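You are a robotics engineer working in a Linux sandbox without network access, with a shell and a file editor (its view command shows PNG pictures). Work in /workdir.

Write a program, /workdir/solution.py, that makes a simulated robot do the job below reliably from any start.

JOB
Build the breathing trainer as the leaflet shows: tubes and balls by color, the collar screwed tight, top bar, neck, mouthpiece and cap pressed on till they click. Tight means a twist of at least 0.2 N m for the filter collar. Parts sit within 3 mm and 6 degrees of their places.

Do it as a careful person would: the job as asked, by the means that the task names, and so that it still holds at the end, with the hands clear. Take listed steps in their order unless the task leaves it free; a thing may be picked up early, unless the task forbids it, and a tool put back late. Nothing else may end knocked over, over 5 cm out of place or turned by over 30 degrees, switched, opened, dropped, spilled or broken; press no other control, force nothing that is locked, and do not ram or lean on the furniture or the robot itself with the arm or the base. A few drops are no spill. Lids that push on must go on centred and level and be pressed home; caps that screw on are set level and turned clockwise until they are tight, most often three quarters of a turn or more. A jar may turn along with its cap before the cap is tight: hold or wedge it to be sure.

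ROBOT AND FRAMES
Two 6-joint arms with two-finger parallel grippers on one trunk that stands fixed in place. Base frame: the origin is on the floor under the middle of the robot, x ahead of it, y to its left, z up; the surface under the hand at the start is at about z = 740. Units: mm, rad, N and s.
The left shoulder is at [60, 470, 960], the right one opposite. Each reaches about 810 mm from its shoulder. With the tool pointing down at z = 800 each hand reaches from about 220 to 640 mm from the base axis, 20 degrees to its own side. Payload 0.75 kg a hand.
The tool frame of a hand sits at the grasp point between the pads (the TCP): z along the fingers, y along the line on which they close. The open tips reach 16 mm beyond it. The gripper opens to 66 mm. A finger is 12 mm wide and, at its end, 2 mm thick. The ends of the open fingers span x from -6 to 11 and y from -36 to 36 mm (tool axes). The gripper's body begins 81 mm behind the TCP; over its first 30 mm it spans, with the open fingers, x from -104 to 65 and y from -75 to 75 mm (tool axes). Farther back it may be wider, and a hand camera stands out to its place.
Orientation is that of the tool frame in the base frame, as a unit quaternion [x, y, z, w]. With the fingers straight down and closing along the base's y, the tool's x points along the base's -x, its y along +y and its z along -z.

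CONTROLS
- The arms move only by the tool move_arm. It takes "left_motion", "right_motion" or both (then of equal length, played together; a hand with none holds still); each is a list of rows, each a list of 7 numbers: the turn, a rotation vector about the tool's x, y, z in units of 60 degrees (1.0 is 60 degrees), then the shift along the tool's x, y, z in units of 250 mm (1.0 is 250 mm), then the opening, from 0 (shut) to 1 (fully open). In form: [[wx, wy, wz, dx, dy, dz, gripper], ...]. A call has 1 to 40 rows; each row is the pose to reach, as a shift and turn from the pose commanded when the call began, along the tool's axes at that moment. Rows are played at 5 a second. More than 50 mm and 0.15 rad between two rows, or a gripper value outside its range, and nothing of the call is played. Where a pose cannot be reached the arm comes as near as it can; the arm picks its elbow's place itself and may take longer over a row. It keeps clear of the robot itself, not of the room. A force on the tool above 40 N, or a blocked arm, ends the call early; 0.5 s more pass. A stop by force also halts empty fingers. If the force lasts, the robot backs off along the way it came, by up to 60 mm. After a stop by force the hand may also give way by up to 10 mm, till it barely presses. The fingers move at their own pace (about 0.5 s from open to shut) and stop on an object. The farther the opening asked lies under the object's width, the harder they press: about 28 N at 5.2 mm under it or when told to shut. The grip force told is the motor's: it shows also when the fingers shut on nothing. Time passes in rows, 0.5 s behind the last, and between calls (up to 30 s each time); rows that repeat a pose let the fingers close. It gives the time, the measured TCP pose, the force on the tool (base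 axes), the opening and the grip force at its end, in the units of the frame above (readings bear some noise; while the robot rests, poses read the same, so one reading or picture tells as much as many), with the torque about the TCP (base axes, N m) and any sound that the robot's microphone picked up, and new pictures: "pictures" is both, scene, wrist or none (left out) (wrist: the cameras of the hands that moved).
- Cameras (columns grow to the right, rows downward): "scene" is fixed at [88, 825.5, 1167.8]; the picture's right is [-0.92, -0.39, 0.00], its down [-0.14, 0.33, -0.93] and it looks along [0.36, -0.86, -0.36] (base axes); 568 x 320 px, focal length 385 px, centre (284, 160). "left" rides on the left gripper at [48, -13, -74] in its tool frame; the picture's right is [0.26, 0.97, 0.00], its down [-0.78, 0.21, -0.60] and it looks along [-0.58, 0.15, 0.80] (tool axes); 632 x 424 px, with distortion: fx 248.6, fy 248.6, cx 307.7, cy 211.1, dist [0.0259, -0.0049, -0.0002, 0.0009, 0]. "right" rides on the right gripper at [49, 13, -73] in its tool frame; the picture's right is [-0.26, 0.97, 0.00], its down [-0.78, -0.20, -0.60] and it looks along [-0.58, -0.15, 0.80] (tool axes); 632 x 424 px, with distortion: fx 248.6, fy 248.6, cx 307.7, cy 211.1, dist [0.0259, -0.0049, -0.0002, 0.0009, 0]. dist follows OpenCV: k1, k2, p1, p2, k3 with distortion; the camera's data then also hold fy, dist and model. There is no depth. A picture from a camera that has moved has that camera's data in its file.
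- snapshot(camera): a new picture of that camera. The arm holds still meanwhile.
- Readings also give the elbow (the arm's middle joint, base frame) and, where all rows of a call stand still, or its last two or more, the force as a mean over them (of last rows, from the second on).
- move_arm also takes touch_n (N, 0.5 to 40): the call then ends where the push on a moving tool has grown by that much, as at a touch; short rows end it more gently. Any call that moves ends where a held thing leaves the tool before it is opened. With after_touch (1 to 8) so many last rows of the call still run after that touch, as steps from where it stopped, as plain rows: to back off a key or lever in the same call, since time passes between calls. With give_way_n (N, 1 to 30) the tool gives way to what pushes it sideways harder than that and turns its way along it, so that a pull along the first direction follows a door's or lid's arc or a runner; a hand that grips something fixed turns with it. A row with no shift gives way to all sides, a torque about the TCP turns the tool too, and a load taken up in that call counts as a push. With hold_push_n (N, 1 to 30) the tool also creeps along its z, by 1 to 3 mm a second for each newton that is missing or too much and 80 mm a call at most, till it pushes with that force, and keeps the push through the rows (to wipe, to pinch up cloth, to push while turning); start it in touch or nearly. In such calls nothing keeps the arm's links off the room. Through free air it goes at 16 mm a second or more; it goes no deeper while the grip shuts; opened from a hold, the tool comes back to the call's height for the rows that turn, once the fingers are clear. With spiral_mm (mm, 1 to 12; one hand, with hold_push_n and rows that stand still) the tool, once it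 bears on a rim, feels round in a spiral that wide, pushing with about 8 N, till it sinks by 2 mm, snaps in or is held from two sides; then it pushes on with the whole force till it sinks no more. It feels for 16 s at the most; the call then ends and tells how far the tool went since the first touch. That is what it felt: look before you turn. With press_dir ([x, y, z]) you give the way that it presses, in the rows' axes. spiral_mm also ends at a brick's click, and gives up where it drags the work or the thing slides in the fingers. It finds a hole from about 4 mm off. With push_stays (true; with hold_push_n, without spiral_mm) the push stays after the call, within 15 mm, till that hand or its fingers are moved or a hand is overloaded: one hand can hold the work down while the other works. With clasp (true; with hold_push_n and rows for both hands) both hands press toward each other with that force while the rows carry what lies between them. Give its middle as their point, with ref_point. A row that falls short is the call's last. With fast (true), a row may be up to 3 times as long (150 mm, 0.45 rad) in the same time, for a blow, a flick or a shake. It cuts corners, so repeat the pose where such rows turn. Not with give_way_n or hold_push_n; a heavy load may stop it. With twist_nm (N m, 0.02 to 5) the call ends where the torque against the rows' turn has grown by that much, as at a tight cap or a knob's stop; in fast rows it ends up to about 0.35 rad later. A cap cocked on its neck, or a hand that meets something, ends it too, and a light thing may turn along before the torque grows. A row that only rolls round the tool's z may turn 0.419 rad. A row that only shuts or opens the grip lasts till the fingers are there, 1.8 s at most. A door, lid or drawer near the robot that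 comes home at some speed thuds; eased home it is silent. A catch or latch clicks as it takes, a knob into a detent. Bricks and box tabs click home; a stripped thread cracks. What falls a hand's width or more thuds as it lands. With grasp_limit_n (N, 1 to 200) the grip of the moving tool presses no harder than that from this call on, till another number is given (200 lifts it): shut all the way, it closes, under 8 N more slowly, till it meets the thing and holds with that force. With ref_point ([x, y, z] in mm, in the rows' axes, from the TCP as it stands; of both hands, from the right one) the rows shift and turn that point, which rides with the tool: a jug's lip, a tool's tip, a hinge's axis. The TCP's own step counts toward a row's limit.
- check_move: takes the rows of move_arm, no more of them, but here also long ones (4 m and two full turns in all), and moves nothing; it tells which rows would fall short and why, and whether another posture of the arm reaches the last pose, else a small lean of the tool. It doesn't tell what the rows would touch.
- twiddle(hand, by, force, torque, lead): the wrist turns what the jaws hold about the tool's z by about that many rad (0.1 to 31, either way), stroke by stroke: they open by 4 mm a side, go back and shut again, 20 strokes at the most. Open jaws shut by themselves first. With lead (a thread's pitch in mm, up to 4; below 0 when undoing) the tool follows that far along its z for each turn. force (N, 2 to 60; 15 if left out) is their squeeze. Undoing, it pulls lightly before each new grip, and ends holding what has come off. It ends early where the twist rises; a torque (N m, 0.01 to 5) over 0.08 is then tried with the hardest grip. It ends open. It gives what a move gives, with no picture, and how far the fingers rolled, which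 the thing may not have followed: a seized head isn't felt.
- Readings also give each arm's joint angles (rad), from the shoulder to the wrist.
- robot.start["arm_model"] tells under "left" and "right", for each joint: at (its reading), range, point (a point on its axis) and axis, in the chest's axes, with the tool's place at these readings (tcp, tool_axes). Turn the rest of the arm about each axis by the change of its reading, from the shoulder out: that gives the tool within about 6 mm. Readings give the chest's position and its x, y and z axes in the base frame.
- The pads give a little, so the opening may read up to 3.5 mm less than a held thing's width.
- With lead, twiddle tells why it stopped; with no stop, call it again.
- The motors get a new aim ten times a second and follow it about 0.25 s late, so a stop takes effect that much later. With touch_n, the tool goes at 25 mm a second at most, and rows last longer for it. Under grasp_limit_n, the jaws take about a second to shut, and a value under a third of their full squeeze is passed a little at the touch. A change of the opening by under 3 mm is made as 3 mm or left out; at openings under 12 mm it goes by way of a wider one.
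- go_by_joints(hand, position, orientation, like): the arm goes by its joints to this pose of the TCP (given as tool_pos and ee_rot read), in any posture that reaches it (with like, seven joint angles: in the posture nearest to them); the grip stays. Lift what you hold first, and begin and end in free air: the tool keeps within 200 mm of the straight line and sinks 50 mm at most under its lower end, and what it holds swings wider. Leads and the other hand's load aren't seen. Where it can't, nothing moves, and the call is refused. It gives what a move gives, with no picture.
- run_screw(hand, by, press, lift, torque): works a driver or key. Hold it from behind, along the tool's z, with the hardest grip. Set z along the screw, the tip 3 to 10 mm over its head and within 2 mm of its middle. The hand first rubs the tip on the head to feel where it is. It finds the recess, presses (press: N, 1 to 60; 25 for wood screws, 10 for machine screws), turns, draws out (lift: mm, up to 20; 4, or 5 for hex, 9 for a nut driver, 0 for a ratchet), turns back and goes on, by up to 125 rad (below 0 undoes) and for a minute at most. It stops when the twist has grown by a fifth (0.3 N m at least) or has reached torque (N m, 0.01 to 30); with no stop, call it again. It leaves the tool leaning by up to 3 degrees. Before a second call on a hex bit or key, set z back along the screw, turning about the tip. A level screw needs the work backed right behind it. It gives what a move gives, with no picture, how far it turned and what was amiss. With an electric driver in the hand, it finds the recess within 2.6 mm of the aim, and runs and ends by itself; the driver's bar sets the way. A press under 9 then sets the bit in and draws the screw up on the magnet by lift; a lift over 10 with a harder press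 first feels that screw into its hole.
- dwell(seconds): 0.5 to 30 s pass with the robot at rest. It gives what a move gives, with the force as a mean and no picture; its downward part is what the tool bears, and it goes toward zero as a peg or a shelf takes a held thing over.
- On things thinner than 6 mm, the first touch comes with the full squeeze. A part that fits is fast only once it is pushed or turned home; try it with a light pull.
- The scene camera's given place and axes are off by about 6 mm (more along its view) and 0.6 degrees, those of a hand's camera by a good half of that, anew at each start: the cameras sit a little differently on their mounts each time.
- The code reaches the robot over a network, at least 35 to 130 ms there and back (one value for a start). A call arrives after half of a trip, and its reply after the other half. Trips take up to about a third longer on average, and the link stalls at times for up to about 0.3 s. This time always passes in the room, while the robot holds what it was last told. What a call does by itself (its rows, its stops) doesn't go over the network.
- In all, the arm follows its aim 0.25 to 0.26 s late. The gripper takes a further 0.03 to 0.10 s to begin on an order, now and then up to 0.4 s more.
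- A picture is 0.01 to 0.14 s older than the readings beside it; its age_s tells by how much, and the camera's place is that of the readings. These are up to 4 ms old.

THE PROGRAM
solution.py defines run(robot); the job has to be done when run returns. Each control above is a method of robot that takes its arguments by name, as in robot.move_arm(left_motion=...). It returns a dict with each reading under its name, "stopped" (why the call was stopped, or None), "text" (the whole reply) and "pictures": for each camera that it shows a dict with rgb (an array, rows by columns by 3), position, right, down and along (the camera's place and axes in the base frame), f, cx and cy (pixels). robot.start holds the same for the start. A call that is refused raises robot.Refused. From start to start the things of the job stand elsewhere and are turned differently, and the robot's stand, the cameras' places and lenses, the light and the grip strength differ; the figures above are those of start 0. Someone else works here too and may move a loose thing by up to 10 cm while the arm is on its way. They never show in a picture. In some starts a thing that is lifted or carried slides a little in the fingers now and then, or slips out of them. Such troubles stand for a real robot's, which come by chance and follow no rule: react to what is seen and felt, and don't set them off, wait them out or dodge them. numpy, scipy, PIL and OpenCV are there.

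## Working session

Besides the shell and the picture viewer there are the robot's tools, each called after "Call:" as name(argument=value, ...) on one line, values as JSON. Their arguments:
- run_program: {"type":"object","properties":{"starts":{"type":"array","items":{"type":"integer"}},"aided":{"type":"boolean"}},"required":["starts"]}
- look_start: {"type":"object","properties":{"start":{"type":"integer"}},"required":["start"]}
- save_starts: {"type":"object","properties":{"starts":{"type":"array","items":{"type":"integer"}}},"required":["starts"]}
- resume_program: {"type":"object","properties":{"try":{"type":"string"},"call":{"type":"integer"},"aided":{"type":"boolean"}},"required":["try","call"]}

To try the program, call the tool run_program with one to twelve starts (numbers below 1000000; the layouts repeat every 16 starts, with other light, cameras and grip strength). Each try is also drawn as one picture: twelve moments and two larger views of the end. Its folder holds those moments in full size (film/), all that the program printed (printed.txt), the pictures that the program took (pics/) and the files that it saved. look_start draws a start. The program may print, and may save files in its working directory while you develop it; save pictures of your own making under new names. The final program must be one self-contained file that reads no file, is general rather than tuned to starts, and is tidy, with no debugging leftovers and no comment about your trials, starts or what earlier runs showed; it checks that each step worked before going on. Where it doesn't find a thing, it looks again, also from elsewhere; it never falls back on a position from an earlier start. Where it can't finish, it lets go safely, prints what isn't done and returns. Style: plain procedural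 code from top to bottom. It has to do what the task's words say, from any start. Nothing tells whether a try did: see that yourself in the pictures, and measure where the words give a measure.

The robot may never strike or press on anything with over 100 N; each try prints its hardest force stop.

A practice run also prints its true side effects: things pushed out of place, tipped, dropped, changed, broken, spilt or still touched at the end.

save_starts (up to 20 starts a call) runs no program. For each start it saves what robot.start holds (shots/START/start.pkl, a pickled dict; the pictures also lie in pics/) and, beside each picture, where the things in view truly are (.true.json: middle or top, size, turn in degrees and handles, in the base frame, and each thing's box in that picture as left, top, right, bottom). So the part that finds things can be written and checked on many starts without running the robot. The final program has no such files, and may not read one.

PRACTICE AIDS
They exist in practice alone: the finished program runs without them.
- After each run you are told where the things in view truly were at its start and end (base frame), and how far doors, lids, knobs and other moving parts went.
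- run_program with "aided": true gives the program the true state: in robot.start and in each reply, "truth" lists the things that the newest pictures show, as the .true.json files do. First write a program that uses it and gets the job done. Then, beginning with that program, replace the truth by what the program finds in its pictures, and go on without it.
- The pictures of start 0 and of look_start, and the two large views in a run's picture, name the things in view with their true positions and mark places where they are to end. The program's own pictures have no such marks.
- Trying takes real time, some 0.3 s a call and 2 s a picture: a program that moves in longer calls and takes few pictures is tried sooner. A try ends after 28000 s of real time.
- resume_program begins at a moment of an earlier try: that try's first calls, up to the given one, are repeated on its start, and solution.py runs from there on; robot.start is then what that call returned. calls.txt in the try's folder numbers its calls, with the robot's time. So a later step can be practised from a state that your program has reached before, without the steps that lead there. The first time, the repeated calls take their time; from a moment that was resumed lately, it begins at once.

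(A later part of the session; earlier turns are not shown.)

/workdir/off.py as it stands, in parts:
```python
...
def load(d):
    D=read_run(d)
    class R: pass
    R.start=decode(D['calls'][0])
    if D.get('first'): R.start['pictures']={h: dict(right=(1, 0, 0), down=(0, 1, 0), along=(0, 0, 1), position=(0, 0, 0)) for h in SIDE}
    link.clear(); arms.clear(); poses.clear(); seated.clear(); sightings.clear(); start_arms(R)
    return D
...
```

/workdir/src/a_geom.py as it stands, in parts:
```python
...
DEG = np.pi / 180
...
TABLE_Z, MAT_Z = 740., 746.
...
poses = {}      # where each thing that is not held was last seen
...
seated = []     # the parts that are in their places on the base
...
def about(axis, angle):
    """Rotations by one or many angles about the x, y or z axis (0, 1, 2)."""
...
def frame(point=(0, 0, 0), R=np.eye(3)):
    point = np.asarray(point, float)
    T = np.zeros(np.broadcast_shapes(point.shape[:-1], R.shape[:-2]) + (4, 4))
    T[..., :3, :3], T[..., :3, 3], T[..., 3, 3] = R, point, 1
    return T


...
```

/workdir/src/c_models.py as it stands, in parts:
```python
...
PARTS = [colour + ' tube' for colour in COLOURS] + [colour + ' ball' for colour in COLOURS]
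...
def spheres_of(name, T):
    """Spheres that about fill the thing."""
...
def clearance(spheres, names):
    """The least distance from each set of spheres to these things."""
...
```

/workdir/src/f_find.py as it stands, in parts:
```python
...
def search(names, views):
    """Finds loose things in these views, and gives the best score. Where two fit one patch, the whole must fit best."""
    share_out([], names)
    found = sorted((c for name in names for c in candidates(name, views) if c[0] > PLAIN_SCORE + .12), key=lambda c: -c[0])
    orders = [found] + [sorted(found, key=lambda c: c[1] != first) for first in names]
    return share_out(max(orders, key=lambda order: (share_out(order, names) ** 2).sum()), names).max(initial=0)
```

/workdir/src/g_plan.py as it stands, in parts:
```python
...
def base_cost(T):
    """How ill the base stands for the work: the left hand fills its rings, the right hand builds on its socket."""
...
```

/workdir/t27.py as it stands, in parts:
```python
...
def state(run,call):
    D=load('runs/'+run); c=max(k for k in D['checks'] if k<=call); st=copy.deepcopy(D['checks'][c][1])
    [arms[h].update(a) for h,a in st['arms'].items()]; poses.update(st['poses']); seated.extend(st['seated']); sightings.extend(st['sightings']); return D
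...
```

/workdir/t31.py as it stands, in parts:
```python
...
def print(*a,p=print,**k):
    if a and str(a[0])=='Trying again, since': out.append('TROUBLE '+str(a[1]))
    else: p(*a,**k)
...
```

```bash
cd /workdir && sed -n 300,570p src/h_work.py; cat src/dev.py
```

```text
    return dict(move, goal=move['leave'] @ inv(hold))


def release(hand):
    """Takes the load off the hand, opens the fingers a little and backs away from what they held."""
    follow(hand, [true_joints(hand)])
    set_grip(hand, arms[hand]['opening'] + 9)
    slide(hand, stand_off(tool(hand)))


def let_go(hand):
    """Opens the fingers a little and backs away from what they held."""
    arm = arms[hand]
    name, arm['held'] = arm['held'], None
    poses[name] = tool(hand) @ arm['in_hand']
    set_grip(hand, WIDTHS[kind(name)] + 8)
    slide(hand, stand_off(tool(hand)))


def put_down(hand, goal):
    """Sets the held thing down on the mat or the table."""
    name = arms[hand]['held']
    travel(hand, shifted(goal, 25 * UP) @ inv(arms[hand]['in_hand']))
    see_held(look(hand))
    grip = goal @ inv(arms[hand]['in_hand'])
    slide(hand, shifted(grip, 7 * UP))
    settle(hand, shifted(grip, 7 * UP), 1.5, PAD)
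    slide(hand, shifted(grip, -2.5 * UP), 3)
    check_hold(hand)
    let_go(hand)
    poses[name] = resting(name, poses[name])[0]


# ---------------------------------------------------------------- assembling

CLICKING = ['top bar', 'neck', 'mouthpiece', 'cap']
OFFSETS = [(0, 0), (0, 0), (1.5, 0), (-.8, 1.3), (-.8, -1.3)]       # from the aim, try after try, in the base's axes
BAR_OFFSETS = [(0, 0), (-3, 0), (3, 0), (-6, 0), (6, 0), (0, 2), (0, -2)]


def see_assembly(view):
    """Finds the base, with what is on it, in a close view."""
    hand, model, T = view['hand'], assembly(), poses['base']
    held = [(MODELS[arms[hand]['held']], tool(hand) @ arms[hand]['in_hand'])] if arms[hand]['held'] else []
    weight = spread(2, 1.5, .4, .7)
    found = fit([view], model, T, T, weight, held)
    if found['score'] < .55:
        steps = np.vstack([np.eye(6)[[0, 1, 5]] * sign for sign in (1, -1)]) * (4, 4, 0, 0, 0, .05)
        starts = [best_shift(view, model, T, 40)[1]] + [nudged(T, step) for step in steps]
        fits = [fit([view], model, start, start, weight / 4, held) for start in starts]
        found = max([found] + fits, key=lambda f: merit(f) + .05 * (f is found))
    dev_fit('assembly', view, 'base', model, found)  # DEV
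    if merit(found) < GOOD_SCORE - .1:
        raise Trouble('the base is not in its place')
    set_base(found['T'])


def aim(hand):
    """Looks, and gives the tool pose that has the held part where it is let go."""
    name, view = arms[hand]['held'], look(hand)
    see_held(view)
    see_assembly(view)
    T = tool(hand) @ arms[hand]['in_hand']
    goal = release_pose(name)
    return like(name, goal, T) @ inv(arms[hand]['in_hand'])


def press_home(hand, grip, point):
    """Presses the held part harder and harder till it clicks."""
    clicks = link['clicks']
    for force in range(10, 36, 5):
        press(hand, grip, point, [force - 3, force - 1, force, force])
        say('  press', force, gap(tool(hand), grip) * [1, 1, 1, 57, 57, 57], link['reply'][hand + '_force'], arms[hand]['opening'])  # DEV
        if link['clicks'] > clicks:
            break
    press(hand, grip, point, np.linspace(force, 0, 6))
    say('  unloaded', gap(tool(hand), grip) * [1, 1, 1, 57, 57, 57], link['reply'][hand + '_force'])  # DEV


def insert(hand, goal):
    """Lowers the held part into its seat and, if it is one that clicks, presses it till it does."""
    name, clicks = arms[hand]['held'], link['clicks']
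    entry = ENTRIES[kind(name)]
    if name == 'top bar':
        travel(hand, shifted(goal, 35 * UP + 55 * poses['base'][:3, 1]) @ inv(arms[hand]['in_hand']))
        see_assembly(look(hand))
    travel(hand, shifted(goal, (entry + 14) * UP) @ inv(arms[hand]['in_hand']))
    for offset in BAR_OFFSETS if name == 'top bar' else OFFSETS:
        slide(hand, shifted(aim(hand), (entry + 4) * UP))
        grip = shifted(aim(hand), poses['base'][:3, :2] @ offset)
        tip = centre(name, arms[hand]['in_hand']) if kind(name) == 'ball' else arms[hand]['in_hand'][:3, 3]
        point = place(grip, tip)
        settle(hand, shifted(grip, (entry + 3) * UP), .6, tip)
        slide(hand, grip, 3)
        say('  lowered', place(tool(hand), tip) - point, link['reply'][hand + '_force'])  # DEV
        if kind(name) not in DROPS or place(tool(hand), tip)[2] > point[2] + 2:
            press(hand, grip, point, [2, 4, 4, 4, 0])
            say('  tried', place(tool(hand), tip) - point, link['reply'][hand + '_force'])  # DEV
        check_hold(hand)
        entered = place(tool(hand), tip)[2] < point[2] + entry - 4
        if entered and name in CLICKING and link['clicks'] == clicks:
            press_home(hand, grip, point)
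        if link['clicks'] > clicks if name in CLICKING else entered:
            return
        slide(hand, shifted(grip, (entry + 10) * UP))
    raise Trouble('the %s does not go home' % name)


def seat(hand, goal):
    """Puts the held part in its place, lets go of it and checks that it has stayed there."""
    name = arms[hand]['held']
    insert(hand, goal)
    let_go(hand)
    if name == 'collar':
        return
    seated.append(name)
    view = look(hand)
    see_assembly(view)
    T = seat_of(name); found = fit([view], MODELS[name], T, T, spread(3, 4, 3, .5), scene_without(name))  # DEV
    dev_fit('seated', view, name, MODELS[name], found); say('     off seat', gap(inv(poses['base']) @ found['T'], frame(SEATS[name])) * [1, 1, 1, 57, 57, 57], [DEV['truth'].get(TN[name], {}).get(k) for k in ('centre', 'foot_top_z', 'tilt')])  # DEV
    if kind(name) in ('tube', 'filter') and shown_on_seat([view], name) < PLAIN_SCORE + .1:
        review()


def review():
    """Looks the assembly over from all sides. A part that is seen not in its place but elsewhere counts as loose again."""
    views = study_base(True)
    for name in seated[::-1]:
        covered = name == 'filter' and 'collar' in poses and on_seat('collar')
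        if not covered and shown_on_seat(views, name) < PLAIN_SCORE + .05:
            astray[name] = seat_of(name)[:3, 3]
            if look_for(name) > GOOD_SCORE:
                seated.remove(name)
            else:
                poses[name] = seat_of(name)
                print('The %s is seen neither in its place nor elsewhere' % name)
    return views


# ---------------------------------------------------------------- the collar

THREAD_PITCH = 3.3
SNUG_TWIST, TIGHT_TWIST = .22, .68  # N m on the wrist, its friction included
WIDE_TURN = 104 * DEG               # to either side, with the spigot in the fingers and the hand passing over the top bar
NARROW_TURN = 30 * DEG              # to either side, with the body in the fingers and the hand leaning away from the top bar
PASSING_HEIGHT = 74.                # of the tool above the base's foot
SPIGOT_HEIGHTS = (33.5, 38.)        # lowest and highest place of the pads on the collar
BODY_HEIGHT, BODY_WIDTH, BODY_LEAN = 19., 42.8, 20 * DEG


def steady_base(hand, busy):
    """Grips the top bar, well clear of the other hand's postures, and bears down on it."""
    ways = [frame((x, 0, 15), downward(spin, lean)) @ frame(-PAD) for x in (-78, -62) for spin in (0, 180)
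            for lean in range(-36, 37, 9)]
    grips = poses['top bar'] @ np.array(ways)
    costs = grip_costs(hand, 'top bar', poses['top bar'], grips)
    spheres = arm_spheres(hand, inverse(hand, grips)[0], FULL_OPENING)
    apart = np.min([from_other_arm(hand, spheres, q) for q in busy], 0)
    costs = np.where(apart > 5, costs + np.maximum(60 - apart, 0) / 8, np.inf)
    say('  steady', costs, apart)  # DEV
    if np.isinf(costs).all():
        raise Trouble('the %s hand cannot hold the base' % hand)
    grip = grips[costs.argmin()]
    arms[hand]['grip'] = WIDTHS['bar'] + 14
    travel(hand, stand_off(grip))
    settle(hand, stand_off(grip), 2, PAD)
    slide(hand, grip)
    settle(hand, grip, 1.5, PAD)
    set_grip(hand, 0)
    if abs(arms[hand]['opening'] - WIDTHS['bar']) > 4:
        raise Trouble('the top bar is not in the fingers')
    press(hand, tool(hand), place(tool(hand), PAD), [3, 6, 8, 8])


def collar_grip(height, spin, lean):
    """The tool pose with the pads at a height on the collar, turned by spin from facing the top bar."""
    heading = np.arctan2(poses['base'][1, 0], poses['base'][0, 0])
    return frame(poses['collar'][:3, 3] + height * UP, about(2, heading + spin) @ downward(90, lean / DEG)) @ frame(-PAD)


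def find_collar(hand):
    view = look(hand)
    starts = [shifted(poses['collar'], rise * UP) for rise in (0, 4, -4)]
    found = max((fit([view], MODELS['collar'], T, T, spread(2, 2, .5, .5), scene_without('collar')) for T in starts), key=merit)
    dev_fit('collar', view, 'collar', MODELS['collar'], found); say('  truth', [DEV['truth'].get(TN['collar'], {}).get(k) for k in ('centre', 'yaw', 'foot_top_z')], DEV['truth'].get(TN['base'], {}).get('yaw'))  # DEV
    if merit(found) < GOOD_SCORE:
        raise Trouble('the collar is not on the socket')
    poses['collar'] = frame(found['T'][:3, 3])


def swing_over_collar(hand, width, goal):
    """Opens the fingers for a width, lifts them off the collar, takes them round to a pose over it and looks at it."""
    set_grip(hand, width + 9)
    lifted = shifted(tool(hand), max(goal[2, 3] - tool(hand)[2, 3], 0) * UP)
    follow(hand, joint_path(hand, [true_joints(hand), joints_for(hand, lifted), joints_for(hand, goal)]))
    find_collar(hand)


def twist(hand):
    """The wrist's clockwise torque, from how far it lags behind its command."""
    return -SIDE[hand] * (arms[hand]['command'] - arms[hand]['reading'])[5] * STIFFNESS[5]


def turn_collar(hand, grip, width, sweep, step, enough):
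    """Grips the collar and turns it clockwise, following the thread down; tells whether it met enough twist."""
    slide(hand, grip)
    settle(hand, grip, .8, PAD)
    set_grip(hand, 0)
    in_hand, angle, twists = centred('collar', inv(tool(hand)) @ poses['collar']), 0, [0]
    start = tool(hand) @ in_hand
    while angle < sweep and not enough(twists):
        angle = min(angle + (step if twists[-1] < SNUG_TWIST else 3 * DEG), sweep)
        goal = frame(start[:3, 3] - angle / (2 * np.pi) * THREAD_PITCH * UP, about(2, -angle) @ start[:3, :3])
        press(hand, goal @ inv(in_hand), start[:3, 3], [3])
        twists.append(twist(hand))
        say('   turn', int(angle / DEG), gap(tool(hand), goal @ inv(in_hand)) * [1, 1, 1, 57, 57, 57], link['reply'][hand + '_ft_torque'], link['reply']['left_ft_torque'][2], arms[hand]['opening'], 'twist', float(twists[-1]), 'z', float(tool(hand)[2, 3] - poses['base'][2, 3]))  # DEV
        if abs(arms[hand]['opening'] - width) > 4:
            raise Trouble('the collar is not in the fingers')
    poses['collar'] = frame(place(tool(hand), in_hand[:3, 3]))
    follow(hand, [true_joints(hand)])
    return enough(twists)


def run_collar_down(hand):
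    """Wide strokes by the spigot, till the collar is snug or lies too low for them."""
    for _ in range(10):
        swing_over_collar(hand, WIDTHS['collar'], collar_grip(SPIGOT_HEIGHTS[1] + 6, WIDE_TURN, 0))
        height = max(poses['base'][2, 3] + PASSING_HEIGHT - PAD[2] - poses['collar'][2, 3], SPIGOT_HEIGHTS[0])
        if height > SPIGOT_HEIGHTS[1] or turn_collar(hand, collar_grip(height, WIDE_TURN, 0), WIDTHS['collar'], 2 * WIDE_TURN,
                                                     20 * DEG, lambda twists: min(twists[-4:]) > SNUG_TWIST):
            break
    swing_over_collar(hand, WIDTHS['collar'], collar_grip(SPIGOT_HEIGHTS[1] + 8, 0, 0))


def tighten_collar(hand):
    """Narrow strokes by the body, which takes more twist than the spigot, till the collar is tight."""
    for _ in range(24):
        swing_over_collar(hand, BODY_WIDTH, collar_grip(BODY_HEIGHT + 16, NARROW_TURN, BODY_LEAN))
        if turn_collar(hand, collar_grip(BODY_HEIGHT, NARROW_TURN, BODY_LEAN), BODY_WIDTH, 2 * NARROW_TURN, 10 * DEG,
                       lambda twists: twists[-1] > TIGHT_TWIST or min(twists[-7:]) > 2 * SNUG_TWIST):
            return
    raise Trouble('the collar does not get tight')


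def screw_collar():
    """The left hand holds the base while the right hand screws the collar tight."""
    park('left')
    arms['right']['grip'] = WIDTHS['collar'] + 9
    travel('right', collar_grip(60, 0, 0))
    see_assembly(look('right'))
    poses['collar'] = frame(np.r_[seat_of('collar')[:2, 3], poses['collar'][2, 3]])
    grips = [collar_grip(SPIGOT_HEIGHTS[0], spin, 0) for spin in np.linspace(-WIDE_TURN, WIDE_TURN, 9)]
    steady_base('left', inverse('right', np.array(grips))[0])
    run_collar_down('right')
    tighten_collar('right')
    dev_probe()  # DEV
    say('  collar ends', poses['collar'][:3, 3] - seat_of('collar')[:3, 3])  # DEV
    if poses['collar'][2, 3] > seat_of('collar')[2, 3] + 7:
        raise Trouble('the collar is stuck')
    seated.append('collar')
    release('left')
    park('left')
    release('right')
    see_assembly(look('right'))
    say('  truth', [DEV['truth'].get(TN['collar'], {}).get(k) for k in ('centre', 'yaw', 'foot_top_z')], DEV['truth'].get(TN['base'], {}).get('yaw'))  # DEV


import resource, pickle, time, copy, os, base64, zlib
np.set_printoptions(precision=1, suppress=True, linewidth=170)
DEV = dict(calls=[], truth={}, t0=time.time(), settle=[], checks={}, fits=[], first=0, log=[])
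def say(*a):
    s = '[%d] ' % (DEV['first'] + len(DEV['calls']) - 1) + ' '.join(str(np.round(x, 2)) if isinstance(x, float) else str(x) for x in a)
    with open('log.txt', 'a') as f: f.write(s + '\n')
class Tap:
    def __init__(s, robot):
        s.r = robot; s.start = robot.start; s.Refused = robot.Refused; s.keep('start', {}, robot.start)
        if 'RESUME' in globals(): s.start = dict(robot.start, pictures={h: dict(right=(1, 0, 0), down=(0, 1, 0), along=(0, 0, 1), position=(0, 0, 0)) for h in SIDE})
    def keep(s, name, a, r):
        for o in r.get('truth') or []: DEV['truth'][o['name']] = o
        e = {k: v for k, v in r.items() if k != 'pictures'}
        e['pictures'] = {c: {k: (cv2.imencode('.png', v)[1] if k == 'rgb' else v) for k, v in p.items()} for c, p in (r.get('pictures') or {}).items()}
        e['commands'] = {h: a_.get('command') for h, a_ in arms.items()}
        DEV['calls'].append(0); dev_put('call', e)
    def __getattr__(s, name):
        def f(**a):
            r = getattr(s.r, name)(**a); s.keep(name, a, r)
            t = [l for l in r.get('text', '').split('\n') if not l.startswith(('stops so far', 'time_s', 'left', 'right', 'chest', 'truth', 'picture')) and l.strip()]
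            if r.get('stopped') or t: say('   !', r.get('stopped'), str(t)[:300])
            return r
        return f
def dev_state():
    return copy.deepcopy(dict(arms=arms, poses=poses, astray=astray, seated=seated, sightings=sightings))
def dev_check(label):
    dev_put('check', (DEV['first'] + len(DEV['calls']) - 1, (label, dev_state()))); say('CHECK', label, 'real', int(time.time() - DEV['t0']), 'cpu', int(time.process_time()), 'MB', resource.getrusage(0).ru_maxrss // 1000, 'sim', link['reply']['time_s'])
def dev_resume():
    if 'RESUME' not in globals(): return False
    DEV['first'], st = pickle.loads(zlib.decompress(base64.b64decode(RESUME)))
    dev_put('end', dict(first=DEV['first'])); [arms[h].update(a) for h, a in st['arms'].items()]; poses.update(st['poses']); seated.extend(st['seated']); astray.update(st.get('astray', {})); sightings.extend(st['sightings'])
    return True
def dev_fit(label, view, name, model, found):
    dev_put('fit', dict(label=label, call=len(DEV['calls']) - 1, hand=view['hand'], camera=view['T'], mount=mount(view['hand']), name=name, model=model, T=found['T'], score=found['score'], count=found['count']))
    o = DEV['truth'].get(TN.get(name)); err = ''
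    if o: err = (place(found['T'], (0, -34, 62.5)) if name == 'base' else centre(name, found['T'])) - o['centre']
    say('  fit', label, name, 'score', float(found['score']), found['count'], 'err', err, 'tilt', int(angle_between(found['T'][:3, 2], UP) / DEG), o and o['tilt'])
TN = {'base': 'trainer base', 'top bar': 'top bar', 'filter': 'pleated filter', 'collar': 'filter collar', 'neck': 'ribbed neck', 'mouthpiece': 'mouthpiece', 'cap': 'dust cap', 'leaflet': 'trainer leaflet'}
for c in COLOURS: TN[c + ' tube'] = c + ' banded tube'; TN[c + ' ball'] = c + ' float ball'
def dev_put(what, record):
    with open('dev.stream', 'ab') as f: pickle.dump((what, record), f)
def dev_probe():
    if not PROBE: return
    hand = 'right'; g = tool(hand); c = poses['collar'][:3, 3]; out = []
    for k in range(1, 16):
        play(hand, [command_for(hand, joints_for(hand, frame(c, about(2, 1.5 * k * DEG)) @ frame(-c) @ g))]); out.append((round(float(twist(hand)), 2), link['reply']['right_ft_torque'][2]))
    say('  PROBE undo', out)
    for k in range(3):
        swing_over_collar(hand, BODY_WIDTH, collar_grip(BODY_HEIGHT + 16, NARROW_TURN, BODY_LEAN))
        if turn_collar(hand, collar_grip(BODY_HEIGHT, NARROW_TURN, BODY_LEAN), BODY_WIDTH, 2 * NARROW_TURN, 5 * DEG, lambda t: t[-1] > PROBE or min(t[-7:]) > .75 * PROBE): break
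_run = run
def run(robot):
    try: _run(Tap(robot))
    except Exception:
        import traceback; say(traceback.format_exc()); print(traceback.format_exc()[-600:])
    dev_put('end', {k: v for k, v in DEV.items() if k not in ('calls', 'fits', 'checks')})
```

```bash
cd /workdir && cat t31.py t27.py t38.py par.sh sub.py; ls runs; du -sh runs; df -h . | tail -1
```

```text
# symbolic run of the job from the first checkpoint of a run
import sys
exec(open('t27.py').read().split("if __name__")[0])
out=[]
def follow(hand,path): arms[hand]['reading']=np.array(path[-1])-arms[hand]['offsets']-FLEX*weight_torque(hand,np.array(path[-1]))
def learn_lag(*a): pass
def say(*a):
    if 'lack' in a[0]: out.append('[lack %.1f]'%a[1])
def dev_check(*a): pass
def pick(name,plan):
    move=plan(); hand=move['hand']; out.append((name+':' if name!=last[0] else '')+desc(move)); last[0]=name
    park(other_hand(hand)); arms[hand]['grip']=arms[hand]['opening']=min(WIDTHS[kind(name)]+14,66); travel(hand,stand_off(move['pick']))
    follow(hand,[joints_for(hand,shifted(move['pick'],25*UP))]); hold=inv(poses[name])@move['pick']
    arms[hand].update(held=name,in_hand=inv(hold),grip=0,opening=WIDTHS[kind(name)]); poses.pop(name)
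    return dict(move,goal=move['leave']@inv(hold))
def put_down(hand,goal,rise=25):
    a=arms[hand]; travel(hand,shifted(goal,rise*UP)@inv(a['in_hand'])); poses[a['held']]=goal; a['held']=None
    follow(hand,[joints_for(hand,stand_off(goal@inv(a['in_hand'])))])
def seat(hand,goal):
    n=arms[hand]['held']; put_down(hand,goal,ENTRIES[kind(n)]+14); poses[n]=seat_of(n)
    if n!='collar': seated.append(n)
def screw_collar(): seated.append('collar')
def review(): pass
def recover(): pass
def inspect(*a): return True
def study_base(*a): pass
def print(*a,p=print,**k):
    if a and str(a[0])=='Trying again, since': out.append('TROUBLE '+str(a[1]))
    else: p(*a,**k)
STOP=12
for run in sys.argv[1:]:
    run,_,c=run.partition(':'); D=load('runs/'+run); (state(run,int(c) if c else min(D['checks'])) if D['checks'] else 0); out.clear(); last=['']; t=time.time()
    for h in SIDE: arms[h]['held']=None
    if os.path.exists('runs/'+run+'/found.pkl'): poses.update(pickle.load(open('runs/'+run+'/found.pkl','rb'))); poses.update({n:resting(n,poses[n])[0] for n in PARTS if n in poses})
    if [n for n in PARTS if n not in poses]: print(run,'missing',[n for n in PARTS if n not in poses]); continue
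    build(); T=poses['base']
    print(run,int(time.time()-t),'s; left',[n for n in PARTS if n not in seated],'base',T[:2,3].round(),int(np.arctan2(T[1,0],T[0,0])/DEG),'moves',sum(o[0]!='[' for o in out),'\n   ',' '.join(o if 'TROUBLE' in o else o.split('(')[0] for o in out),flush=True)
exec(open('off.py').read())
def state(run,call):
    D=load('runs/'+run); c=max(k for k in D['checks'] if k<=call); st=copy.deepcopy(D['checks'][c][1])
    [arms[h].update(a) for h,a in st['arms'].items()]; poses.update(st['poses']); seated.extend(st['seated']); sightings.extend(st['sightings']); return D
def desc(m):
    if not m: return None
    f=lambda T:'%d/%d'%(np.arccos(np.clip(-T[2,2],-1,1))/DEG,inverse(m['hand'],T)[0][5]/DEG)
    return '%s%.1f(%s>%s)'%(m['hand'][0],m['cost'],f(m['pick']),f(m['leave']))
if __name__=='__main__' and sys.argv[0]=='t27.py':
  for run,c in (('020_start49',222),('020_start53',333),('020_start39',314),('020_start44',233)):
    D=state(run,c); n='top bar'; T=poses[n]
    print(run,T[:3,3],T[:3,2]*57,on_level(n,T,1),inside_mat(footprint(n,T)),desc(plan_part(n)))
    for h in SIDE: print(h,options(h,n,T)[0],options(h,n,release_pose(n),True)[0])
    print([(k,centre(k,P).round()) for k,P in poses.items() if np.linalg.norm(centre(k,P)-T[:3,3])<200])
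exec(open('t27.py').read().split("if __name__")[0])
D=state('022_start57',467); n='neck'; tr={o['name']:o for e in D['calls'][:470] for o in e.get('truth') or []}; print(tr[TN[n]])
for c in (467,484):
    poses[n]=D['checks'][max(k for k in D['checks'] if k<=c+16*(c>470))][1]['poses'][n]; T=poses[n]
    print(centre(n,T),T[:3,2]*57,inside_mat(footprint(n,T)),footprint(n,T)[:,2],centre(n,resting(n,T)[0]),desc(plan_part(n)),np.isfinite(ways_at(n,T)[0]).sum(1))
print([(k,centre(k,P).round()) for k,P in poses.items() if np.linalg.norm(centre(k,P)-T[:3,3])<200]); print(ways_at(n,T)[0][1])
#!/bin/bash
# par.sh script args... : splits args over 2 procs
export OMP_NUM_THREADS=1 OPENBLAS_NUM_THREADS=1
s=$1; shift; printf '%s\n' "$@" | xargs -P2 -n1 python $s
def sub(f,a,b):
    f='/workdir/src/'+f; s=open(f).read(); assert s.count(a)==1,(f,s.count(a),a); open(f,'w').write(s.replace(a,b))
def between(f,a,b,new):
    f='/workdir/src/'+f; s=open(f).read(); i=s.index(a); j=s.index(b,i) if b else len(s); open(f,'w').write(s[:i]+new+s[j:])
002_start0
003_start0
004_start11
004_start2
004_start4
005_start4
006_start4
007_start2
007_start4
008_start4
009_start107
009_start125
009_start143
009_start17
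009_start36
009_start55
009_start73
009_start90
010_start9
011_start9
012_start10
012_start13
013_start0
013_start10
013_start13
013_start2
014_start10
014_start13
015_start13
016_start13
017_start16
017_start18
017_start19
017_start20
017_start21
017_start22
017_start23
017_start24
017_start27
017_start28
017_start30
017_start33
018_start16
018_start18
018_start20
018_start29
019_start20
020_start39
020_start40
020_start43
020_start44
020_start46
020_start47
020_start49
020_start51
020_start53
020_start54
021_start40
022_start57
022_start58
022_start65
022_start67
022_start68
022_start69
022_start70
022_start71
022_start76
022_start78
4.5G	runs
/dev/vda        252G  6.2G   75G   8% /
```

```bash
cd /workdir && cat > t42.py <<'EOF'
exec(open('t27.py').read().split("if __name__")[0])
def at(x, y, yaw): return poses['mat'] @ frame((x, y, MAT_Z - TABLE_Z), about(2, yaw * DEG))
for run in sys.argv[1:]:
    D=load('runs/'+run); poses.clear(); seated.clear(); state(run,min(D['checks']))
    G=[(x,y,yaw) for x in range(-70, 21, 10) for y in range(-60, 101, 12) for yaw in range(-90, -9, 10)]
    c=np.array([base_cost(at(*g)) for g in G]); keep=dict(poses)
    for n in PARTS: poses.pop(n,None)
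    f=np.array([base_cost(at(*g)) for g in G]); poses.update(keep)
    near=[[n for n in PARTS if n in poses and clearance(spheres_of('base',at(*g)),[n])<25] if f[i]<4 else PARTS for i,g in enumerate(G)]
    t=f+1.*np.array([len(n) for n in near]); i=t.argmin()
    print(run,int(run.split('t')[-1])%16,'mat',poses['mat'][:2,3].round(),'best %.1f'%c.min(),G[c.argmin()],'own %.1f'%f[c.argmin()],'free %.1f'%f.min(),'with moves %.1f'%t[i],G[i],near[i],flush=True)
EOF
./par.sh t42.py 017_start16 022_start65 017_start18 022_start67 022_start68 022_start69 022_start70 022_start71 020_start40 022_start57 022_start58 020_start43 022_start76 018_start29 022_start78 020_start47 020_start46 020_start54 2>&1 | tail -20
```

```text
017_start18 2 mat [372. -18.] best 0.0 (-60, 96, -60) own 0.0 free 0.0 with moves 0.0 (-60, 96, -60) []
022_start67 3 mat [470.  78.] best 4.2 (-60, -12, -60) own 4.2 free 4.2 with moves 16.2 (-60, -12, -60) ['red tube', 'yellow tube', 'green tube', 'red ball', 'yellow ball', 'green ball', 'top bar', 'filter', 'collar', 'neck', 'mouthpiece', 'cap']
022_start68 4 mat [416.  28.] best 3.4 (-50, 0, -50) own 3.1 free 0.4 with moves 1.4 (-60, 48, -60) ['top bar']
022_start69 5 mat [420. -16.] best 7.1 (-30, 24, -20) own 7.1 free 0.5 with moves 2.5 (-60, 96, -60) ['red ball', 'top bar']
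022_start70 6 mat [466. -22.] best 14.0 (-40, 24, -40) own 11.5 free 3.8 with moves 5.8 (-60, 84, -60) ['red ball', 'top bar']
022_start71 7 mat [470.  82.] best 4.2 (-60, -12, -60) own 4.2 free 4.2 with moves 16.2 (-60, -12, -60) ['red tube', 'yellow tube', 'green tube', 'red ball', 'yellow ball', 'green ball', 'top bar', 'filter', 'collar', 'neck', 'mouthpiece', 'cap']
020_start40 8 mat [432.  30.] best 4.3 (-50, 0, -50) own 4.0 free 1.0 with moves 2.0 (-60, 48, -60) ['top bar']
022_start57 9 mat [366.  76.] best 0.0 (-60, -12, -60) own 0.0 free 0.0 with moves 0.0 (-60, -12, -60) []
022_start58 10 mat [400.  34.] best 3.2 (-30, 0, -30) own 3.0 free 0.1 with moves 1.1 (-60, 48, -60) ['top bar']
022_start76 12 mat [466.  80.] best 3.8 (-60, -12, -60) own 3.8 free 3.8 with moves 3.8 (-60, -12, -60) []
020_start43 11 mat [374. -20.] best 3.1 (-30, 36, -10) own 3.1 free 0.0 with moves 1.0 (-60, 96, -60) ['top bar']
018_start29 13 mat [470.  34.] best 4.3 (-60, 24, -60) own 4.3 free 4.2 with moves 16.2 (-60, 36, -60) ['red tube', 'yellow tube', 'green tube', 'red ball', 'yellow ball', 'green ball', 'top bar', 'filter', 'collar', 'neck', 'mouthpiece', 'cap']
022_start78 14 mat [466. -20.] best 12.6 (-20, 36, -90) own 12.6 free 3.7 with moves 4.7 (-60, 84, -60) ['top bar']
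020_start46 14 mat [464. -20.] best 12.4 (-20, 36, -90) own 12.3 free 3.5 with moves 4.5 (-60, 84, -60) ['top bar']
020_start47 15 mat [368. -18.] best 2.7 (-30, 36, -10) own 2.7 free 0.0 with moves 1.0 (-60, 84, -60) ['top bar']
Traceback (most recent call last):
  File "/workdir/t42.py", line 4, in <module>
    D=load('runs/'+run); poses.clear(); seated.clear(); state(run,min(D['checks']))
                                                                  ~~~^^^^^^^^^^^^^
ValueError: min() iterable argument is empty
```

```bash
cd /workdir && cat off.py fv.py; grep -n "top bar" runs/022_start70/log.txt | head -50
```

```text
import glob,sys
for f in sorted(glob.glob('/workdir/src/[a-z]_*.py')): exec(compile(open(f).read(),f,'exec'))
exec(open('/workdir/src/dev.py').read())
def say(*a): print(*a)
def dev_put(*a): pass
exec(open('/workdir/stream.py').read())
def load(d):
    D=read_run(d)
    class R: pass
    R.start=decode(D['calls'][0])
    if D.get('first'): R.start['pictures']={h: dict(right=(1, 0, 0), down=(0, 1, 0), along=(0, 0, 1), position=(0, 0, 0)) for h in SIDE}
    link.clear(); arms.clear(); poses.clear(); seated.clear(); sightings.clear(); start_arms(R)
    return D
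def decode(e):
    e=dict(e); e['pictures']={c:dict(p,rgb=cv2.imdecode(p['rgb'],1)) for c,p in e['pictures'].items()}; return e
def views_of(D,idx=None):
    out=[]
    for i,e in enumerate(D['calls']):
        if idx is not None and i not in idx: continue
        for h in e['pictures']:
            if h!='scene':
                take_readings(decode(e)); out.append(dict(last_view(h),i=i))
    return out
TN={'base':'trainer base','top bar':'top bar','filter':'pleated filter','collar':'filter collar','neck':'ribbed neck','mouthpiece':'mouthpiece','cap':'dust cap','leaflet':'trainer leaflet'}
for c in COLOURS: TN[c+' tube']=c+' banded tube'; TN[c+' ball']=c+' float ball'
def true_base(o):
    R=about(2,o['yaw']*DEG); return frame(np.array(o['centre'])-R@[0,-34,62.5],R)
def draw(v,items,sc=2,others=(),flip=True):
    im=cv2.resize(v['rgb'][:,:,::-1],None,fx=sc,fy=sc,interpolation=cv2.INTER_CUBIC)
    im[cv2.resize(v['free'],None,fx=sc,fy=sc)<.5,2]=110
    for model,T in items:
        P,n,hue=contour(v,model,T,list(others))
        for p in pixels_of(v,place(T,P)): cv2.circle(im,tuple(np.round((p+.5)*sc-.5).astype(int)),1 if sc>1.5 else 0,(255,0,255),-1)
    return np.ascontiguousarray(im[::-1,::-1]) if flip else im
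def sheet(ims,cols,f='v/a.png'):
    ims=list(ims)
    while len(ims)%cols: ims.append(ims[0]*0)
    cv2.imwrite('/workdir/'+f,np.vstack([np.hstack(ims[i:i+cols]) for i in range(0,len(ims),cols)]))
# fv.py run  call[,call..] [scale] : overlays of logged fits
exec(open('off.py').read())
D=load('runs/'+sys.argv[1]); sc=float(sys.argv[3]) if len(sys.argv)>3 else 1.2
ims=[]
for c in map(int,sys.argv[2].split(',')):
    c-=D['first']; e=decode(D['calls'][c]); take_readings(e); h=[k for k in e['pictures'] if k!='scene'][0]
    F=[f for f in D['fits'] if f['call']==c and f['label']!='sight']
    if F: arms[h]['mount']=F[0]['mount']
    v=last_view(h)
    if F: v['T']=F[0]['camera']
    im=cv2.resize(v['rgb'][:,:,::-1],None,fx=sc,fy=sc,interpolation=cv2.INTER_CUBIC)
    for f in F:
        P,n,hue=contour(v,f['model'],f['T'],[(g['model'],g['T']) for g in F if g is not f])
        for p in pixels_of(v,place(f['T'],P)): cv2.circle(im,tuple(np.round((p+.5)*sc-.5).astype(int)),1 if sc>1.9 else 0,(255,0,255) if f['name']!='base' else (0,255,255),-1)
    if len(sys.argv)>4:
        x0,y0,x1,y1=[int(int(a)*sc) for a in sys.argv[4].split(',')]; im=im[y0:y1,x0:x1]
    im=np.ascontiguousarray(im[::-1,::-1]); cv2.putText(im,str(c+D['first']),(4,18),0,.6,(255,255,255),2); ims.append(im)
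sheet(ims,max(1,min(len(ims),int(1600/ims[0].shape[1]))))
27:[43] found top bar 0.86 [-3.5 -1.4  0.2] True 0
230:[386] CHECK ['top bar'] 6 real 2260 cpu 314 MB 340 sim 890.1
231:[386] MOVE top bar left 1.5 True [426.3   2.6 864.3]
232:[388]   fit inspect top bar score 0.93 126 err [ -4.6 -32.8  -0.5] tilt 0 0
233:[388] MOVE top bar left 1.49 True [426.3   2.6 864.3]
234:[390]   fit inspect top bar score 0.89 122 err [ -4.  -37.2   0. ] tilt 0 0
235:[393]   fit at grip top bar score 0.89 140 err [ -3.7 -36.6  -0.4] tilt 0 0
239:[400]   fit held top bar score 0.46 162 err [ 24.2 -23.    0.1] tilt 0 1
242:[402]   fit held top bar score 0.5 162 err [ 24.2 -23.3   0.3] tilt 0 1
247:[414]   fit held top bar score 0.46 163 err [ 23.4 -23.8  -1. ] tilt 2 2
250:[416]   fit held top bar score 0.46 162 err [ 23.4 -23.3  -0.7] tilt 0 1
255:[428]   fit held top bar score 0.45 162 err [ 23.9 -23.   -1.7] tilt 1 1
258:[430]   fit held top bar score 0.45 162 err [ 24.2 -22.5  -1.4] tilt 0 1
263:[442]   fit held top bar score 0.42 165 err [ 23.3 -22.3  -1.4] tilt 2 2
266:[444]   fit held top bar score 0.45 165 err [ 24.5 -22.3  -0.9] tilt 0 0
271:[456]   fit held top bar score 0.35 167 err [ 23.4 -22.4  -1.5] tilt 2 2
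274:[458]   fit held top bar score 0.37 167 err [ 23.5 -22.5  -0.7] tilt 0 0
279:[470]   fit held top bar score 0.37 168 err [ 23.2 -22.6  -0.5] tilt 1 1
282:[472]   fit held top bar score 0.35 168 err [ 23.6 -22.2  -1.2] tilt 0 0
287:[484]   fit held top bar score 0.33 169 err [ 24.1 -21.7  -1.8] tilt 2 2
290:[486]   fit held top bar score 0.33 170 err [ 23.8 -21.9  -1.1] tilt 0 0
295:[492] TROUBLE the top bar does not go home
296:[496]   fit held top bar score 0.64 102 err [ -4.7 -36.3  -2.9] tilt 1 1
310:[514] CHECK ['top bar'] 6 real 2696 cpu 332 MB 340 sim 1094.6
311:[514] MOVE top bar left 1.48 True [426.3   3.3 864.4]
312:[517]   fit inspect top bar score 0.89 119 err [-4.3  1.  -0.5] tilt 0 0
313:[517] MOVE top bar left 1.5 True [426.3   3.3 864.4]
314:[519]   fit inspect top bar score 0.94 133 err [-4.2 -4.8 -0.2] tilt 0 0
315:[522]   fit at grip top bar score 0.9 157 err [-4.4 -4.8 -0.8] tilt 0 0
319:[530]   fit held top bar score 0.56 165 err [ 0.5 -2.8 -0.3] tilt 0 1
322:[532]   fit held top bar score 0.58 166 err [ 0.9 -3.1 -0.2] tilt 0 1
327:[544]   fit held top bar score 0.62 165 err [-0.8 -2.2 -0.4] tilt 1 1
330:[546]   fit held top bar score 0.62 166 err [-0.8 -1.2 -1.4] tilt 0 1
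335:[558]   fit held top bar score 0.62 166 err [-1.8 -1.3 -0.9] tilt 2 2
338:[560]   fit held top bar score 0.6 166 err [-1.6 -0.6 -0.2] tilt 0 1
343:[572]   fit held top bar score 0.57 168 err [-1.7 -0.5 -1.4] tilt 1 1
346:[574]   fit held top bar score 0.58 167 err [-1.  -0.2  0.1] tilt 0 0
351:[586]   fit held top bar score 0.57 167 err [-1.9 -0.7 -0.6] tilt 1 1
354:[588]   fit held top bar score 0.53 166 err [-2.4 -1.  -0.6] tilt 0 0
359:[598]   fit held top bar score 0.46 169 err [-2.2 -0.6  0.3] tilt 1 1
362:[600]   fit held top bar score 0.48 168 err [-2.5 -0.6 -0.6] tilt 0 0
374:[618]   fit seated top bar score 0.79 152 err [-3.3 -0.2 -0.6] tilt 0 0
599:[972]   on seat top bar [66. 54. 32. 91. 50. 26.]
```

```bash
cd /workdir && python fv.py 022_start70 388,390,393,400,519,522,530,532 0.62 && python - <<'EOF'
import cv2; print(cv2.imread('/workdir/v/a.png').shape)
EOF
```

```text
(526, 1568, 3)
```

View /workdir/v/a.png

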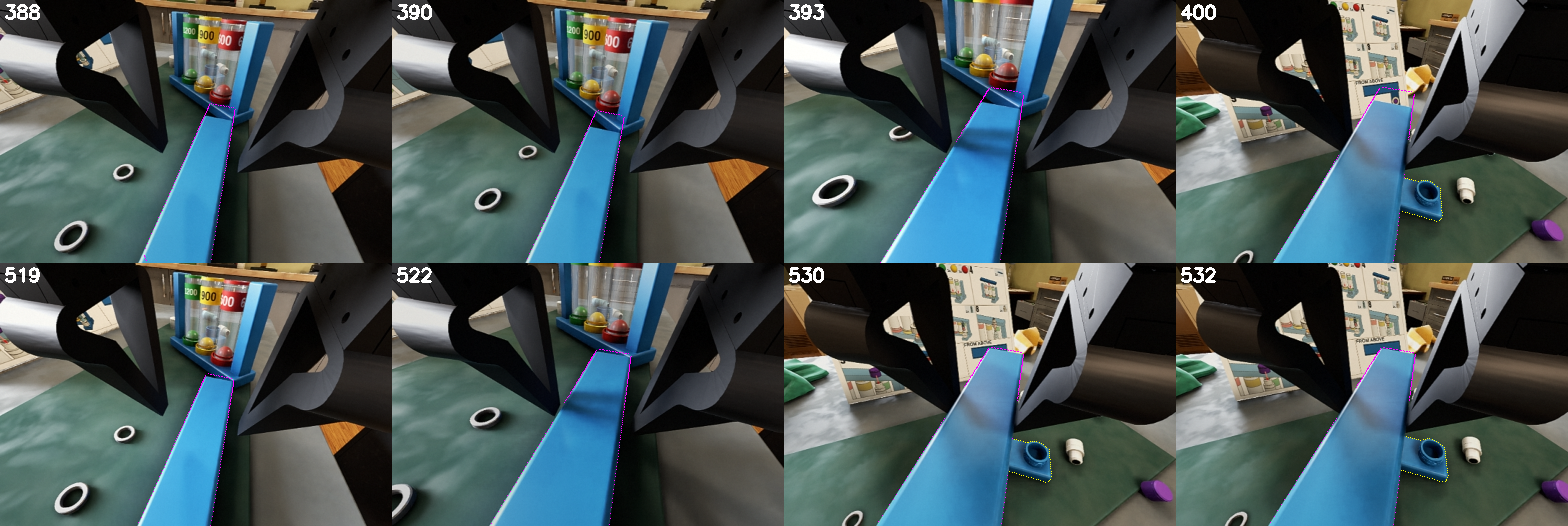

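```bash
cd /workdir && cat > t43.py <<'EOF'
import sys,re,collections
for run in sys.argv[1:]:
    cur=None; out=[]; 
    for l in open(run+'/log.txt'):
        m=re.search(r'MOVE (.*) (left|right) ([\d.]+) (True|False)',l)
        if m:
            if not out or out[-1][0]!=m[1] or out[-1][2]: out.append([m[1],0,False,0])
        if ' grip ' in l and 'fit' not in l: out[-1][3]+=1
        if 'lowered' in l: out[-1][1]+=1
        if 'TROUBLE' in l: out.append(['TROUBLE',0,True,0])
    print(run[5:],' '.join('%s:%d/%d'%(''.join(w[:2] for w in n.split()),g,k) if n!='TROUBLE' else '!!' for n,k,_,g in out))
EOF
python t43.py runs/020_* runs/022_*
```

```text
020_start39 ba:1/0 retu:1/1 grtu:1/1 reba:1/0 yetu:3/1 reba:1/1 yeba:2/1 grba:1/1 toba:0/0 !! co:1/0 mo:2/0 ca:43/0
020_start40 ba:1/0 retu:1/1 yetu:2/1 grtu:1/1 reba:1/1 yeba:1/1 grba:1/1 toba:1/1 fi:1/1 co:1/1 ne:2/1 mo:2/1 ca:2/1
020_start43 ba:1/0 retu:1/1 yetu:2/1 grtu:1/1 reba:1/1 yeba:1/1 grba:1/1 toba:1/1 fi:3/1 co:1/1 ne:1/2 mo:3/1 ca:1/1
020_start44 ba:1/0 retu:1/1 yetu:1/1 grtu:1/1 reba:1/1 yeba:1/1 grba:1/1 toba:0/0 !! mo:1/0 ca:1/0 co:1/0 ca:47/0
020_start46 ba:1/0 retu:1/3 yetu:2/0 !! yetu:1/0 !! yetu:1/0 !! yetu:1/0 !! yetu:1/0 !! yetu:1/0 !!
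020_start47 ba:1/0 retu:1/1 yetu:2/1 grtu:3/1 reba:1/1 yeba:1/1 grba:1/1 toba:1/1 fi:2/1 co:1/1 ne:2/1 mo:3/1 ca:1/1
020_start49 ba:1/0 retu:1/1 yetu:2/1 grtu:1/1 reba:1/1 yeba:1/1 grba:1/1 co:1/0 mo:1/0 ca:49/0
020_start51 ba:1/0 retu:1/1 grtu:1/2 yetu:1/0 !! ca:1/0 mo:52/0
020_start53 ba:1/0 yetu:1/1 retu:5/1 grtu:1/1 reba:1/1 yeba:1/1 grba:1/1 toba:0/0 !! mo:46/0
020_start54 !! !! !! !! !! !!
022_start57 ba:1/0 yetu:1/1 grtu:1/1 retu:3/1 reba:1/1 yeba:1/1 grba:1/1 toba:1/1 fi:1/1 co:1/1 ne:0/0 !! !! !! !! !! !!
022_start58 ba:1/0 retu:1/1 yetu:2/1 grtu:1/1 reba:1/1 yeba:1/1 grba:1/1 toba:1/1 fi:1/1 co:1/1 ne:3/1 mo:1/1 ca:1/1
022_start65 ba:1/0 retu:1/1 yetu:2/1 grtu:1/1 reba:1/1 yeba:2/1 grba:1/1 toba:1/1 fi:1/1 co:2/1 ne:3/1 mo:1/1 ca:1/1
022_start67 ba:1/0 retu:1/1 grtu:1/1 yetu:3/1 reba:1/1 yeba:1/1 grba:1/1 toba:1/1 fi:1/1 co:1/1 ne:3/1 mo:3/1 ca:1/1
022_start68 ba:1/0 retu:1/1 grtu:3/1 yetu:3/2 reba:1/1 yeba:2/1 grba:1/1 toba:1/1 fi:3/1 co:2/1 ne:2/1 mo:3/1 ca:1/1
022_start69 ba:1/0 yetu:1/1 grtu:1/1 retu:3/1 reba:1/1 yeba:1/1 grba:1/1 toba:1/1 fi:2/1 co:2/1 ne:3/2 mo:2/1 ca:1/1
022_start70 ba:2/0 yetu:1/1 grtu:2/1 retu:3/1 reba:1/1 yeba:2/1 grba:3/1 toba:1/7 !! toba:1/6 fi:1/1 co:1/1 ne:2/1 mo:3/1 ca:2/1
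022_start71 ba:1/0 retu:1/1 grtu:1/1 yetu:3/1 reba:1/1 yeba:2/1 grba:1/1 toba:1/1 fi:1/1 co:2/1 ne:2/1 mo:3/1 ca:1/1
022_start76 ba:1/0 retu:1/1 yetu:1/1 grtu:1/1 reba:1/1 yeba:1/1 grba:1/1 toba:1/1 fi:2/1 co:2/1 ne:2/2 mo:3/1 ca:2/1
022_start78 ba:1/0 retu:1/5 !! retu:2/1 yetu:2/1 grtu:1/1 reba:1/1 yeba:1/1 grba:1/1 toba:1/0 !! toba:1/0 !! toba:1/0 !! toba:1/0 !! toba:1/0 !! toba:1/0 !!
```

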